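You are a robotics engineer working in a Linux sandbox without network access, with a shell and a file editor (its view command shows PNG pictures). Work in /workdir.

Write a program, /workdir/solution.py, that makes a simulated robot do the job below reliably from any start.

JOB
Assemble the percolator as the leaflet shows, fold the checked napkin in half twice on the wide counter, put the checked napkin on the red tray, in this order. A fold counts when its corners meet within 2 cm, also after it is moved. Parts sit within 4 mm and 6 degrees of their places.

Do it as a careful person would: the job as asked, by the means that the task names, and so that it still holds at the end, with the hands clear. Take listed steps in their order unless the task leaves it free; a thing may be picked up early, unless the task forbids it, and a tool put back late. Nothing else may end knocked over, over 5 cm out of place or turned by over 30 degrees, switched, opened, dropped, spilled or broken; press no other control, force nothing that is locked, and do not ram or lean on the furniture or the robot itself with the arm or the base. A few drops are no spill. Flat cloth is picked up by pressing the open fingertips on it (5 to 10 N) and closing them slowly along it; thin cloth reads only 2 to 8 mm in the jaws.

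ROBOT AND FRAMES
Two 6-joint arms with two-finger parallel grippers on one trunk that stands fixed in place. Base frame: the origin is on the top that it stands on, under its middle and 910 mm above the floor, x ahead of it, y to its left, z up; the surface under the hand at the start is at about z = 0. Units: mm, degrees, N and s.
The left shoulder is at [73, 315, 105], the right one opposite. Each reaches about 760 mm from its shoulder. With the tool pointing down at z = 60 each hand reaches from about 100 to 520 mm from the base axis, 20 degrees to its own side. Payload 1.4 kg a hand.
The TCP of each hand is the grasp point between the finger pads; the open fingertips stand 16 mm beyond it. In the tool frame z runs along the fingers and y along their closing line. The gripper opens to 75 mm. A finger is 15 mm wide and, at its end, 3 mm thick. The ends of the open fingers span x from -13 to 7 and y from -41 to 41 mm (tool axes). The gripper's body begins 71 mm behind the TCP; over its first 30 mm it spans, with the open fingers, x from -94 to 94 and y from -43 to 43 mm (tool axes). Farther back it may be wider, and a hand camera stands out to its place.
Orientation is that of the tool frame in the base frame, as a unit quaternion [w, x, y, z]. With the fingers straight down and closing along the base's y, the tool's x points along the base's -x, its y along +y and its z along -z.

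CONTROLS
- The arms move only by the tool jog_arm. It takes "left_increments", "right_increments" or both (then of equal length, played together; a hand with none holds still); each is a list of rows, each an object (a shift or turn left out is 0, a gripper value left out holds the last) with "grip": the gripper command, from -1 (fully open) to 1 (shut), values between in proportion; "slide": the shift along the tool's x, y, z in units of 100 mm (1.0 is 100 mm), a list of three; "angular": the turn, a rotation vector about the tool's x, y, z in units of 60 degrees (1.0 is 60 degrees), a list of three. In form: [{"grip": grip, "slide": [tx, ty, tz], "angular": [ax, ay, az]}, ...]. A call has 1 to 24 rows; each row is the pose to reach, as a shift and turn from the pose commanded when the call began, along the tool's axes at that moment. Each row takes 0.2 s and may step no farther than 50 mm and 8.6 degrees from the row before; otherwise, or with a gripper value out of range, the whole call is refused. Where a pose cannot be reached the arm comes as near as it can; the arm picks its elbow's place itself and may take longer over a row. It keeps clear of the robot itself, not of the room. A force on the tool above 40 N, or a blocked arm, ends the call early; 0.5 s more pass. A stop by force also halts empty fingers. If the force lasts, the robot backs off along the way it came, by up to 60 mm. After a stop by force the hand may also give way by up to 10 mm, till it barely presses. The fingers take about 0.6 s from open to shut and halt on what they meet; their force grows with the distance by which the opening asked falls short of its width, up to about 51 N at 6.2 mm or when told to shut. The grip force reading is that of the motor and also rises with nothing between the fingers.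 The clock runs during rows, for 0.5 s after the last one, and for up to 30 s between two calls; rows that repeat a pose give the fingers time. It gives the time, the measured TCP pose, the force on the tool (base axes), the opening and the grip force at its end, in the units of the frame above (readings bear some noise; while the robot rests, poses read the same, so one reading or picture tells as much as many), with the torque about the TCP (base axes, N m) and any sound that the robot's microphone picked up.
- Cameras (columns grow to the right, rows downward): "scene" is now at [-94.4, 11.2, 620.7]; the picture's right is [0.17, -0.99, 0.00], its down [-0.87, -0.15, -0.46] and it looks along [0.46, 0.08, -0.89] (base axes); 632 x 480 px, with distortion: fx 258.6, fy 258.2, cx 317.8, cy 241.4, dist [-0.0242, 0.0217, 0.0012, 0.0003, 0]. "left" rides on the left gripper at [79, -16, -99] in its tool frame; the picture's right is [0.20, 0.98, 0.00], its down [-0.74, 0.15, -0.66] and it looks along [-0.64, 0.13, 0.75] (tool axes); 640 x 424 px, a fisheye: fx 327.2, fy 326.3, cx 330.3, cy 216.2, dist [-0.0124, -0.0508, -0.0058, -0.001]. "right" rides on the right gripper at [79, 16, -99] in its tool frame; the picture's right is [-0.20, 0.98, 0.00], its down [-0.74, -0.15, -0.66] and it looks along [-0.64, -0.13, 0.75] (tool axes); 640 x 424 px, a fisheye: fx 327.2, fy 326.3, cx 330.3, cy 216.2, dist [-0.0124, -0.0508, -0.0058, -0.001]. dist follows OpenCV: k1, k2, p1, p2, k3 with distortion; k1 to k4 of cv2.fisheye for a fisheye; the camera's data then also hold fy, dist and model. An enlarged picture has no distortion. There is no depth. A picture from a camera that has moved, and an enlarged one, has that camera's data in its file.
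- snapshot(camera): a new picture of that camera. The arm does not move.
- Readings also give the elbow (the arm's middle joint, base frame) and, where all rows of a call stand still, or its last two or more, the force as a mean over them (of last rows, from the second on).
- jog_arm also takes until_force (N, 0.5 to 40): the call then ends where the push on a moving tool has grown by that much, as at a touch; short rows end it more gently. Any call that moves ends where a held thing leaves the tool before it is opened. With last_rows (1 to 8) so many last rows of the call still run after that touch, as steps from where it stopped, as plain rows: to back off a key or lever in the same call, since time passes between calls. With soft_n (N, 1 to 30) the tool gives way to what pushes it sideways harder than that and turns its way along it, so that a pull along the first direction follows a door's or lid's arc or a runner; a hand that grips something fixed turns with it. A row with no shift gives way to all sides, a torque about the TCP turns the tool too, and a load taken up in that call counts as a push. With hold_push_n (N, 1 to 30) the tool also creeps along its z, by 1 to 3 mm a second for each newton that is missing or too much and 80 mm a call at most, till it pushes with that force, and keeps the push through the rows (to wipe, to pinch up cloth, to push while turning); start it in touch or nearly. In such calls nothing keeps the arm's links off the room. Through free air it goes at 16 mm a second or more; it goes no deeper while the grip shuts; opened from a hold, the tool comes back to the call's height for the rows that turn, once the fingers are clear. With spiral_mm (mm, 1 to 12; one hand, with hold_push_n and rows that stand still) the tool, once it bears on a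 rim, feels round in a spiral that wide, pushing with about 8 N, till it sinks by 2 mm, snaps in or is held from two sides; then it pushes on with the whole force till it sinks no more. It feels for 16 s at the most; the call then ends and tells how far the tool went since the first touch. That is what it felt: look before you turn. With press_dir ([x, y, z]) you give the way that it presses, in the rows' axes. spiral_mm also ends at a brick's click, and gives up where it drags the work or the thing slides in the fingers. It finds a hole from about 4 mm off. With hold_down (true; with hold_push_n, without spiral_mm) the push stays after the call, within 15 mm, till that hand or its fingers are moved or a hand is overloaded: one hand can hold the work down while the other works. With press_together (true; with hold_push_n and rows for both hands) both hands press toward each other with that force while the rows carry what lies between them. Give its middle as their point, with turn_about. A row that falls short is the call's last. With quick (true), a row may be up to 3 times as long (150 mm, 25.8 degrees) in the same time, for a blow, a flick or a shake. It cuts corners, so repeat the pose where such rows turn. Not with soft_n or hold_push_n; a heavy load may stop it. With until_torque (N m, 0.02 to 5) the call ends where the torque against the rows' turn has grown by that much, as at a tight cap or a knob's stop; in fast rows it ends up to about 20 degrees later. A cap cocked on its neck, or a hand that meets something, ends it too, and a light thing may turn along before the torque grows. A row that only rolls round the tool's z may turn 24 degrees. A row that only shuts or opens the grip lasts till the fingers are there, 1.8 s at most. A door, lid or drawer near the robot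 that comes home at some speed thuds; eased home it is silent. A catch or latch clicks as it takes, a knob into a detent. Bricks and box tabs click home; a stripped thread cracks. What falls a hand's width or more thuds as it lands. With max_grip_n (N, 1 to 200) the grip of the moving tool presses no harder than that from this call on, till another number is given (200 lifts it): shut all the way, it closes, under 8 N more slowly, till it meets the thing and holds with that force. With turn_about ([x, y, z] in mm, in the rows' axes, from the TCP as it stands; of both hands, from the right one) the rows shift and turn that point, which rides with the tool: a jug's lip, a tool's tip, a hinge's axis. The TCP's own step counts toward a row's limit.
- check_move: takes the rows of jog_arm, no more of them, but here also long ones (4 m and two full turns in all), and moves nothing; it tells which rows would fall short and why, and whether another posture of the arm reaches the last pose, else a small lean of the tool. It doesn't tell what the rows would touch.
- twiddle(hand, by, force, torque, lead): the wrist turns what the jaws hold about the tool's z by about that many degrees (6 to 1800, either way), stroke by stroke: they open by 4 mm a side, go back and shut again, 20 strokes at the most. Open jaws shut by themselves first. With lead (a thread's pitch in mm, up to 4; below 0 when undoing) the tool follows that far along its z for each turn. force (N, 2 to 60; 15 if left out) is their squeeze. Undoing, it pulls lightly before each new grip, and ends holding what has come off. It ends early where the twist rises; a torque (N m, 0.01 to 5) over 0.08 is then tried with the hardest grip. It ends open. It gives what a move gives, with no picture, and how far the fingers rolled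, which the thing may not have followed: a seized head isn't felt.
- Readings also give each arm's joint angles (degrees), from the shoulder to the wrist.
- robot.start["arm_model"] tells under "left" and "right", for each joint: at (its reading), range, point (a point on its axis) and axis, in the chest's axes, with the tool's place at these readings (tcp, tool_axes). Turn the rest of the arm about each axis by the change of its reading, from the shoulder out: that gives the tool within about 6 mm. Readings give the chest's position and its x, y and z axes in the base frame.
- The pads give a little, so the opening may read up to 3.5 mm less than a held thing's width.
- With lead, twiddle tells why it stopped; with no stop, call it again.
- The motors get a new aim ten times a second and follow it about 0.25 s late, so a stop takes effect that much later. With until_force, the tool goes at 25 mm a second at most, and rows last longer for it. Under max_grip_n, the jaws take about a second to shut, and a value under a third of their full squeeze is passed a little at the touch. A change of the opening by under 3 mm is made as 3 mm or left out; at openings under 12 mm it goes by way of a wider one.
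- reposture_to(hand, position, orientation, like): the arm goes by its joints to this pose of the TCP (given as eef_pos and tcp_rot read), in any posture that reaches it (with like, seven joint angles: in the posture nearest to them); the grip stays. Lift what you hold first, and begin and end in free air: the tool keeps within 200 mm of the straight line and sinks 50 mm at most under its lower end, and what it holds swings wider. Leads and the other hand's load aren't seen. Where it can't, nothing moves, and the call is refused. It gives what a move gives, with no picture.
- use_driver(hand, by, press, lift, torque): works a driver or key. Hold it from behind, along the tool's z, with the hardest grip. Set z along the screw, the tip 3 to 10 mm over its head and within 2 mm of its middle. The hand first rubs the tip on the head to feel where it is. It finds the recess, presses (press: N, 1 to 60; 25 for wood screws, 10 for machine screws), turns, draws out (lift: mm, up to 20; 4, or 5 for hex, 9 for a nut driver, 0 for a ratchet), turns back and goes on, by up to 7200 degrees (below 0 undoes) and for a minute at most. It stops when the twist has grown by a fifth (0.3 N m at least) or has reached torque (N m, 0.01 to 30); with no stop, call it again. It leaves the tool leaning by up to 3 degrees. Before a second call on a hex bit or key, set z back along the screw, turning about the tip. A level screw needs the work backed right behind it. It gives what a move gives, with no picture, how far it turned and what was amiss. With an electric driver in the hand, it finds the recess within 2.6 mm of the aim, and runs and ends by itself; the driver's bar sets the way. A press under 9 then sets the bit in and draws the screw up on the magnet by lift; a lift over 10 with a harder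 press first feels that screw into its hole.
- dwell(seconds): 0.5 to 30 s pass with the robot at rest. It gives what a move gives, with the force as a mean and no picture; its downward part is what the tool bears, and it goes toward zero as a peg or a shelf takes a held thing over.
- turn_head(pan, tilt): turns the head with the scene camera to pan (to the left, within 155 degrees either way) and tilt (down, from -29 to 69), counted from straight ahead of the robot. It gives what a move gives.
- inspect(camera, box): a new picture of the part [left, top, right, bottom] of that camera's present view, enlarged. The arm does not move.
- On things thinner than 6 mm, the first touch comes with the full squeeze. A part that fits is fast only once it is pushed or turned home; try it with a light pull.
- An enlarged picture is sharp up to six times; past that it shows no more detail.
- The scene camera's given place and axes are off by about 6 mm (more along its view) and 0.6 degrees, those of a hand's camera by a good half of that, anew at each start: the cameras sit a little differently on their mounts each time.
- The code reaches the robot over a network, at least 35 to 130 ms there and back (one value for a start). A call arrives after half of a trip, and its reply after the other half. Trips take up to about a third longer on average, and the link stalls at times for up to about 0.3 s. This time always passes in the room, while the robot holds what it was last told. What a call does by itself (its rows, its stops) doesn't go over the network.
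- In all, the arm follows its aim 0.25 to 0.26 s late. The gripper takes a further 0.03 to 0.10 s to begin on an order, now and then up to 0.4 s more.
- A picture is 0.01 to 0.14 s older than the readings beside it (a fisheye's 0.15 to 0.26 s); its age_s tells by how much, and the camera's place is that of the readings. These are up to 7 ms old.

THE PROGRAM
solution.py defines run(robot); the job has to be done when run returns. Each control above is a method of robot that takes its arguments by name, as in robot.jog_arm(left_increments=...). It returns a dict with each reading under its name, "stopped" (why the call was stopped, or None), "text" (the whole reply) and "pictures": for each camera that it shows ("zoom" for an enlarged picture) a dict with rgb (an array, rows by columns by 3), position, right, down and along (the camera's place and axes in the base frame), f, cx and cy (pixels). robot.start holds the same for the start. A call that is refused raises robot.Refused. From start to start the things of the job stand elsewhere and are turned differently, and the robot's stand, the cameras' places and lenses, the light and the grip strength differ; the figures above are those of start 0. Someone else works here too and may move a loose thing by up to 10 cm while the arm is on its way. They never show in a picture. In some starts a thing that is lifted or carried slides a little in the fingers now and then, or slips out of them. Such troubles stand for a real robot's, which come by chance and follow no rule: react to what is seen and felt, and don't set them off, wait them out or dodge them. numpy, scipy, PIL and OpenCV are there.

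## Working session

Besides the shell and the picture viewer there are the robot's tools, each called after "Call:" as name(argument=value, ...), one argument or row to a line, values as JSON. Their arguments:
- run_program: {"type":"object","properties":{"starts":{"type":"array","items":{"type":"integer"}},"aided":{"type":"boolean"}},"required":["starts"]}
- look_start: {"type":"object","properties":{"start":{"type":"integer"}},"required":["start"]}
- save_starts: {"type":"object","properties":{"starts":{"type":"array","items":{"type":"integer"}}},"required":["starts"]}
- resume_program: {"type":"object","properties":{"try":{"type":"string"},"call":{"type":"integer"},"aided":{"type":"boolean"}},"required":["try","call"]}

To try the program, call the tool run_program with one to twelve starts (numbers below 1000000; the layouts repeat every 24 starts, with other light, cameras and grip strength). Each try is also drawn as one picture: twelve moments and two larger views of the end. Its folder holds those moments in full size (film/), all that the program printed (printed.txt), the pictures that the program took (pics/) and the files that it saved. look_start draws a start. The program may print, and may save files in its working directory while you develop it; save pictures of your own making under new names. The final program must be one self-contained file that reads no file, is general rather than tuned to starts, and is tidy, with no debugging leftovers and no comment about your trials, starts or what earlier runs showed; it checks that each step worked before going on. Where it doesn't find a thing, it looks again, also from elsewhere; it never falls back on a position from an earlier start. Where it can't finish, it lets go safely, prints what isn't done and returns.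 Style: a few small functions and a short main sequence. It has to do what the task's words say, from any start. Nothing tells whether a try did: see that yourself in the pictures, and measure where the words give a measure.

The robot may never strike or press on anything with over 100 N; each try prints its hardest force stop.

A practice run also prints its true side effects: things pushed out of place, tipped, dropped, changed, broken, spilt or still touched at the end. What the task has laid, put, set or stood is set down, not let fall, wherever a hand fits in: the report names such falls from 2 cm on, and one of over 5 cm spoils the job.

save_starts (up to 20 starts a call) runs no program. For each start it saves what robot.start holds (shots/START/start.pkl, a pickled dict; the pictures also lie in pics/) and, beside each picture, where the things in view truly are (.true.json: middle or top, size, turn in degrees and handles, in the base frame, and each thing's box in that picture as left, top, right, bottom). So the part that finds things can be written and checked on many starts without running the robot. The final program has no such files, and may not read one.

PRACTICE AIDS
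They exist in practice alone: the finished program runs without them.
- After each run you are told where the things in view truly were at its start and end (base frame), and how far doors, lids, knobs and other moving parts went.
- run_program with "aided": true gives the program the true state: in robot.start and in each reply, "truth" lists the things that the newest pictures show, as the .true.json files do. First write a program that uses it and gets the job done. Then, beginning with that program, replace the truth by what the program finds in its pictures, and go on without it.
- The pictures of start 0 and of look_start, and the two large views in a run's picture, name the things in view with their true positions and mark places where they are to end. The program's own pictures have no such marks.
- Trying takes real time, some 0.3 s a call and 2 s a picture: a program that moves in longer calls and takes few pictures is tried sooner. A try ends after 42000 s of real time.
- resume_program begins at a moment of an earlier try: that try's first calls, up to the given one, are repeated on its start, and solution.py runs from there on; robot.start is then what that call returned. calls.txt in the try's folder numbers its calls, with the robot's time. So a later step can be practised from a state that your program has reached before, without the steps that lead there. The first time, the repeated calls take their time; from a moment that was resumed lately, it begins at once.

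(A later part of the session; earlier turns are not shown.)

```bash
cd /workdir; cat dev/lib.py; cat runs/018_start4/solution.py; cat solution.py; cat dev/base.py
```

```text
import os
from reg import *
from fing import finger_shifts,mount
def say(*a):
    with np.printoptions(precision=1,suppress=True,linewidth=200), open('out.txt','a') as f: print(*a,file=f)
def variant(): return int(os.getcwd().split('start')[-1].split('_')[0])//24
def deg(v): return np.degrees(np.arctan2(v[1],v[0]))
def dirv(a): return np.array([np.cos(np.radians(a)),np.sin(np.radians(a)),0])
def gap(A,B): return np.r_[B[:3,3]-A[:3,3],turn_of(B[:3,:3]@A[:3,:3].T)]
def nudge(T,d): return rigid(rotvec(d[3:])@T[:3,:3],T[:3,3]+d[:3])
def shift(T,d): return rigid(T[:3,:3],T[:3,3]+d)
TIP=np.array([-3,0,16.])
def tips(p,yaw,pitch=0,tilt=0):
    R=tool_R(yaw,pitch)@rotvec([np.radians(tilt),0,0]); return rigid(R,np.asarray(p,float)-R@TIP)
class Hand(Kin):
    def __init__(s,rig,h):
        Kin.__init__(s,rig.robot.start,h); s.rig=rig; s.h=h; s.off=np.zeros(6); s.cov=np.diag(np.r_[np.radians([1.5,2,2,4,3,4]),8,8,3]**2); s.bias=np.zeros(3); s.mount=np.zeros(3)
    @property
    def read(s): return read_pose(s.rig.r,s.h)
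    @property
    def q(s): return s.ik(s.read,np.radians(s.rig.r[s.h+'_joint angles'])[J])[0]
    @property
    def T(s): return shift(s.fk(s.q+s.off),s.bias)
    @property
    def tip(s): T=s.T; return T[:3,3]+T[:3,:3]@TIP
    @property
    def width(s): return s.rig.r[s.h+'_width']
    def az(s,p): return deg(np.asarray(p)[:2]-s.base)
    def solve(s,T):
        a=s.az(T[:3,3]); q,m=s.ik(shift(T,-s.bias),np.radians([a,25,80,70,90,0])); q=q-s.off
        return q,(m if m==-99 else np.degrees(min((q-s.lim[:,0]).min(),(s.lim[:,1]-q).min())))
    def aim(s,T): return s.fk(s.solve(T)[0])
    def reach(s,p,yaw,pitch=0,margin=3):
        a=dirv(s.az(p)+90)
        for lean in range(0,80,2):
            R=rotvec(-a*np.radians(lean))@tool_R(yaw,pitch); T=rigid(R,np.asarray(p,float)-R@TIP)
            if s.solve(T)[1]>margin: return T
        say('unreachable',s.h,p,yaw,pitch); return tips(p,yaw,pitch)
    def lean(s,p,roll,least=0,margin=3):
        for lean in range(int(least),90,2):
            R=Rot.from_euler('ZYZ',[s.az(p),180-lean,-roll],degrees=True).as_matrix(); T=rigid(R,np.asarray(p,float)-R@TIP)
            if s.solve(T)[1]>margin: return T
        say('unreachable',s.h,p,roll); return s.T
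    @property
    def roll(s):
        R=tool_R(s.az(s.tip),0).T@s.T[:3,:3]; return -np.degrees(np.arctan2(R[1,0]-R[0,1],R[0,0]+R[1,1]))
    def look(s,box=None):
        r=s.rig.robot.snapshot(camera=s.h) if box is None else s.rig.robot.inspect(camera=s.h,box=box)
        v=View(r['pictures'][s.h if box is None else 'zoom']); v.T=s.T@shift(inv(s.read)@v.T,s.mount); return v
    def find_mount(s):
        v=s.look(); Tc=inv(s.T)@v.T; side=1 if s.h=='left' else -1
        t,r=mount(Tc,side,finger_shifts(v,Tc,side)[0]); say('mount',s.h,t,round(r,2))
        if r<0.8: s.mount=s.mount+t
        return r<0.8
    def jac(s,p):
        F,Jm,_=s.fk(s.q+s.off,True); Jm[:3]+=np.cross(Jm[3:].T,p-F[:3,3]).T; return np.c_[Jm,np.eye(6,3)]
    def cam_cov(s,C):
        Jm=s.jac(C[:3,3]); return Jm@(s.cov+DRIFT)@Jm.T+np.diag([1,1,1,.005,.005,.005])**2
    def learn(s,p,e,sig):
        H=s.jac(p); s.cov=s.cov+DRIFT; K=s.cov@H.T@np.linalg.inv(H@s.cov@H.T+np.diag(sig)**2)
        d=K@e; s.off=s.off+d[:6]; s.bias=s.bias+d[6:]; s.cov=s.cov-K@H@s.cov
    def calibrate(s,P,ref):
        v=s.look(); T,H,cc,n=register(v,v.T,P,ref,s.cam_cov(v.T))
        say('cal',s.h,gap(v.T,T)*[1,1,1,57,57,57],round(cc,2),n)
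        if cc>0.75: s.learn(v.T[:3,3],gap(v.T,T),[.5,.5,.5,.005,.005,.005])
        return cc>0.75
    def zoom(s,pts):
        v=View(s.rig.robot.start['pictures'][s.h]); C=s.T@shift(inv(read_pose(s.rig.robot.start,s.h))@v.T,s.mount)
        uv=v.px(pts,C); lo=np.clip(uv.min(0),0,[560,340]); hi=np.clip(uv.max(0),lo+60,[640,424])
        return s.look([int(lo[0]),int(lo[1]),int(hi[0]),int(hi[1])])
DRIFT=np.diag(np.r_[np.full(6,np.radians(0.15)),2,2,2]**2)
class Rig:
    def __init__(s,robot):
        s.robot=robot; s.r=robot.start; s.L=Hand(s,'left'); s.R=Hand(s,'right')
    def jog(s,rows,**kw):
        s.r=s.robot.jog_arm(**{a.h+'_increments':r for a,r in rows.items()},**kw)
        notes=[l[:110] for l in s.r['text'].split('\n') if 'reach' in l or 'leant' in l]
        if s.r['stopped'] or notes: say('STOP',s.r['stopped'],notes)
        return s.r
    def go(s,paths,step=25,turn=7,grip=None,**kw):
        paths={a:[a.aim(T) for T in (p if isinstance(p,list) else [p])] for a,p in paths.items()}
        A={a:a.read for a in paths}; B=dict(A); rows=[]
        for i in range(len(next(iter(paths.values())))):
            D={a:gap(A[a],paths[a][i]) for a in paths}
            n=int(max(max(np.linalg.norm(d[:3])/step,np.degrees(np.linalg.norm(d[3:]))/turn) for d in D.values()))+1
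            rows+=[{a:nudge(A[a],D[a]*(j+1)/n) for a in paths} for j in range(n)]; A=rows[-1]
        for i in range(0,len(rows),24):
            out={a:[] for a in paths}
            for row in rows[i:i+24]:
                for a in paths:
                    E=inv(B[a])@row[a]; d={'slide':(E[:3,3]/100).tolist(),'angular':(np.degrees(turn_of(E[:3,:3]))/60).tolist()}
                    if grip is not None: d['grip']=gcmd(grip)
                    out[a].append(d)
            B=row
            if s.jog(out,**kw)['stopped']: break
        return s.r
    def settle(s,goal,tol=1.5,n=2,**kw):
        s.go(goal,**kw)
        for i in range(n):
            far={a:T for a,T in goal.items() if np.linalg.norm(gap(a.T,T)*[1,1,1,100,100,100])>tol}
            if far: s.go(far)
    def jaws(s,arms,widths,**kw): return s.jog({a:[{'grip':gcmd(w)} for w in widths] for a in arms},**kw)
    def raise_(s,arms,dz,**kw): return s.go({a:a.reach(a.tip+[0,0,dz],deg(a.T[:3,1])-90,0) for a in arms},**kw)
    def park(s): s.go({a:tips([340,a.base[1],375],0,70) for a in (s.L,s.R)},step=45,turn=8)
    def scene(s,pts,pad=12):
        uv=View(s.robot.start['pictures']['scene']).px(pts); lo=np.maximum(uv.min(0)-pad,0); hi=uv.max(0)+pad
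        r=s.robot.inspect(camera='scene',box=[int(lo[0]),int(lo[1]),int(hi[0]),int(hi[1])]); v=View(r['pictures']['zoom']); v.r=r; return v
def gcmd(w): return float(1-2*w/75)
def nap(r):
    t=[t for t in r.get('truth',[]) if t['name']=='checked napkin']
    return np.array(t[0]['own_corners']) if t else None
def pinch(G,arms,w,force=7,step=4):
    G.jaws(arms,[w]*6,hold_push_n=force); t0=[a.tip for a in arms]
    G.jaws(arms,list(np.arange(w-step,12,-step))+[0,0,0],hold_push_n=force)
    say('pinch',[a.width for a in arms],*t0,'moved',*[a.tip-t for a,t in zip(arms,t0)])
def corner_near(v,guess,d,z=1.0,r=40):
    P=grid(guess-r-20,guess+r+20,z); cloth=layers(v,P)[0]; cloth=cv2.morphologyEx(cloth.astype(np.uint8),cv2.MORPH_OPEN,np.ones((2,2),np.uint8))>0
    Q=P[cloth&(np.linalg.norm((P-guess)[...,:2],axis=-1)<r)]
    if len(Q)<20: return None
    s=Q@d; return Q[s>s.max()-2].mean(0)+d*1.5

UP=np.array([0,0,1.])
def grip_corner(G,h,c,yaw,pitch,ang,w=38,s=4,force=7,side_in=0,dg=None):
    """closing line along dirv(ang) pointing outward"""
    d=dirv(ang); dg=d if dg is None else dg
    def spot(): return c*[1,1,0]+d*(s-w/2)+side_in
    G.go({h:tips(spot()+UP*35,yaw,pitch)},grip=w)
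    k=corner_near(h.look(),c,dg); say('corner',h.h,c,k); c=c if k is None else k
    G.settle({h:tips(spot()+UP*9,yaw,pitch)}); down=(h.T[:3,:3].T@-UP).tolist()
    G.jaws([h],[w]*6,hold_push_n=force,press_dir=down); t0=h.tip
    G.jaws([h],list(np.arange(w-4,12,-4))+[0,0,0],hold_push_n=force,press_dir=down)
    say('pinch',h.h,h.width,'err',t0-spot(),'slid',h.tip-t0,'from corner',h.tip-c); return c
import sys,pickle; sys.path.insert(0,'/workdir/dev')
from base import Log
from lib import *
def run(robot):
    robot=Log(robot); G=Rig(robot); L,R=G.L,G.R; C=nap(robot.start); V=variant()
    box=np.array([[130,40,0],[130,-450,0],[560,-450,0],[560,40,0]])
    def shot(tag):
        v=G.scene(box); C=nap(v.r); say(tag,None if C is None else C.astype(int).tolist(),L.width,R.width); return v,C
    def clear(): G.go({h:h.lean(h.tip+UP*70,h.roll,10) for h in (L,R)}); G.go({L:L.lean([260,80,300],0),R:R.lean([330,-300,300],0)},step=40); G.park()
    G.raise_([L],80); G.park()
    P=grid((80,-460),(640,80)); z,C=shot('start'); ref=layers(z,P); a=deg(C[3]-C[0]+C[2]-C[1]); u=dirv(a)
    off=np.mean([corner_near(z,C[i],unit(C[i]-C.mean(0)))-C[i] for i in range(4)],0)*[1,1,0]; say('map offset',off)
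    G.go({L:L.reach([260,60,300],-40,30)},step=40)
    G.go({L:L.reach(C[0]+[30,-40,110],0),R:R.reach(C[1]+[90,60,110],-20)},step=40)
    for h in (L,R): h.find_mount(); h.calibrate(P,ref)
    G.go({L:L.reach(C[0]+[15,-15,50],30),R:R.reach(C[1]+[20,20,50],a-45)})
    for h in (L,R): h.calibrate(P,ref)
    pickle.dump((robot.start['arm_model'],[(h.off,h.cov,h.bias,h.mount) for h in (L,R)],off),open('/workdir/dev/cal.pkl','wb'))
    grip_corner(G,L,C[0]+off,30,0,120,side_in=dirv(30)*4,dg=dirv(a+135))
    grip_corner(G,R,C[1]+off,a-45,0,a-135)
    S={h:h.tip for h in (L,R)}; span=np.linalg.norm(S[L]-S[R])-3; roll={h:h.roll for h in (L,R)}; say('span',span,roll.values())
    def carry(way,**kw): G.go({h:[h.lean(p[h],roll[h]*max(0.4,1-p[h][2]/300)) for p in way] for h in (L,R)},**kw)
    E={L:np.array([225,-60,0.]),R:np.array([225,-60-span,0])}; t=np.array([1,0,0.])
    def at(s,z): return {h:E[h]+t*s+UP*z for h in (L,R)}
    mix=lambda f:{h:S[h]*(1-f)+at(40,0)[h]*f+UP*355*f for h in (L,R)}
    carry([mix(f) for f in np.linspace(0,1,8)[1:]]+[at(-15,355)],step=15); shot('up')
    carry([at(s,z) for s,z in ((5,320),(40,285),(90,240),(140,195),(175,165))],step=12); v,C=shot('apex'); L.look(); R.look()
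    B={L:C[3]*[1,1,0]+off,R:C[2]*[1,1,0]+off}; e=unit(B[R]-B[L]); t=np.array([-e[1],e[0],0]); mid=(B[L]+B[R])/2; E={L:mid-e*span/2+t*8,R:mid+e*span/2+t*8}
    carry([at(s,z) for s,z in ((130,130),(80,85),(40,45))],step=12); shot('near'); L.look(); R.look()
    carry([at(0,8)],step=8); shot('down'); say(L.tip-off,R.tip-off)
    G.jaws([L,R],[14,22,30]); L.look(); R.look(); clear(); shot('fold1')
    robot.save()
import sys,pickle; sys.path.insert(0,'/workdir/dev')
from base import Log
from asm import *
def run(robot):
    robot=Log(robot); G=Rig(robot); L,R=G.L,G.R; C=nap(robot.start)
    try:
        G.raise_([L],80); G.park()
        box=np.array([[130,40,0],[130,-450,0],[560,-450,0],[560,40,0]])
        P=grid((80,-460),(640,80)); z=G.scene(box); ref=layers(z,P)
        v=G.scene(np.array([[x,y,z] for x in (230,510) for y in (-30,260) for z in (0,115)]),2); pot,sc=find(v,'pot',np.array([370,115,0.]),140,2.5); say('pot',pot,round(sc,2),tr(v.r,'pot'))
        G.go({L:L.reach([280,60,300],-40,30)},step=40)
        G.go({L:L.reach([300,-60,170],-40,10)},step=40); L.find_mount(); L.calibrate(P,ref)
        G.go({L:L.reach([330,-20,170],-65,10)},step=40); L.calibrate(P,ref)
        pot,tip=view_pot(G,pot)
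        for name in ('stem','spring','strainer','disc','lid'):
            for k in range(3):
                hold=pick(G,name,pot)
                if hold is not None: break
            pot,tip=place(G,name,hold,pot,tip)
    finally: robot.save()
import numpy as np, pickle, time, os, sys
from scipy.spatial.transform import Rotation as Rot
class Log:
    def __init__(s, robot):
        s.r=robot; s.start=robot.start; s.Refused=robot.Refused; s.log=[('start',{}, {k:v for k,v in robot.start.items() if k!='pictures'})]
    def __getattr__(s,n):
        f=getattr(s.r,n)
        def g(**kw):
            r=f(**kw)
            s.log.append((n,kw,{k:r[k] for k in r.keys() if k!='pictures'}))
            return r
        return g
    def save(s): pickle.dump(s.log,open('log.pkl','wb'))
def pose(r,h):
    q=r[h+'_tcp_rot']; return np.array(r[h+'_eef_pos'],float), Rot.from_quat([q[1],q[2],q[3],q[0]])
DOWN=Rot.from_quat([0,1,0,0])
```

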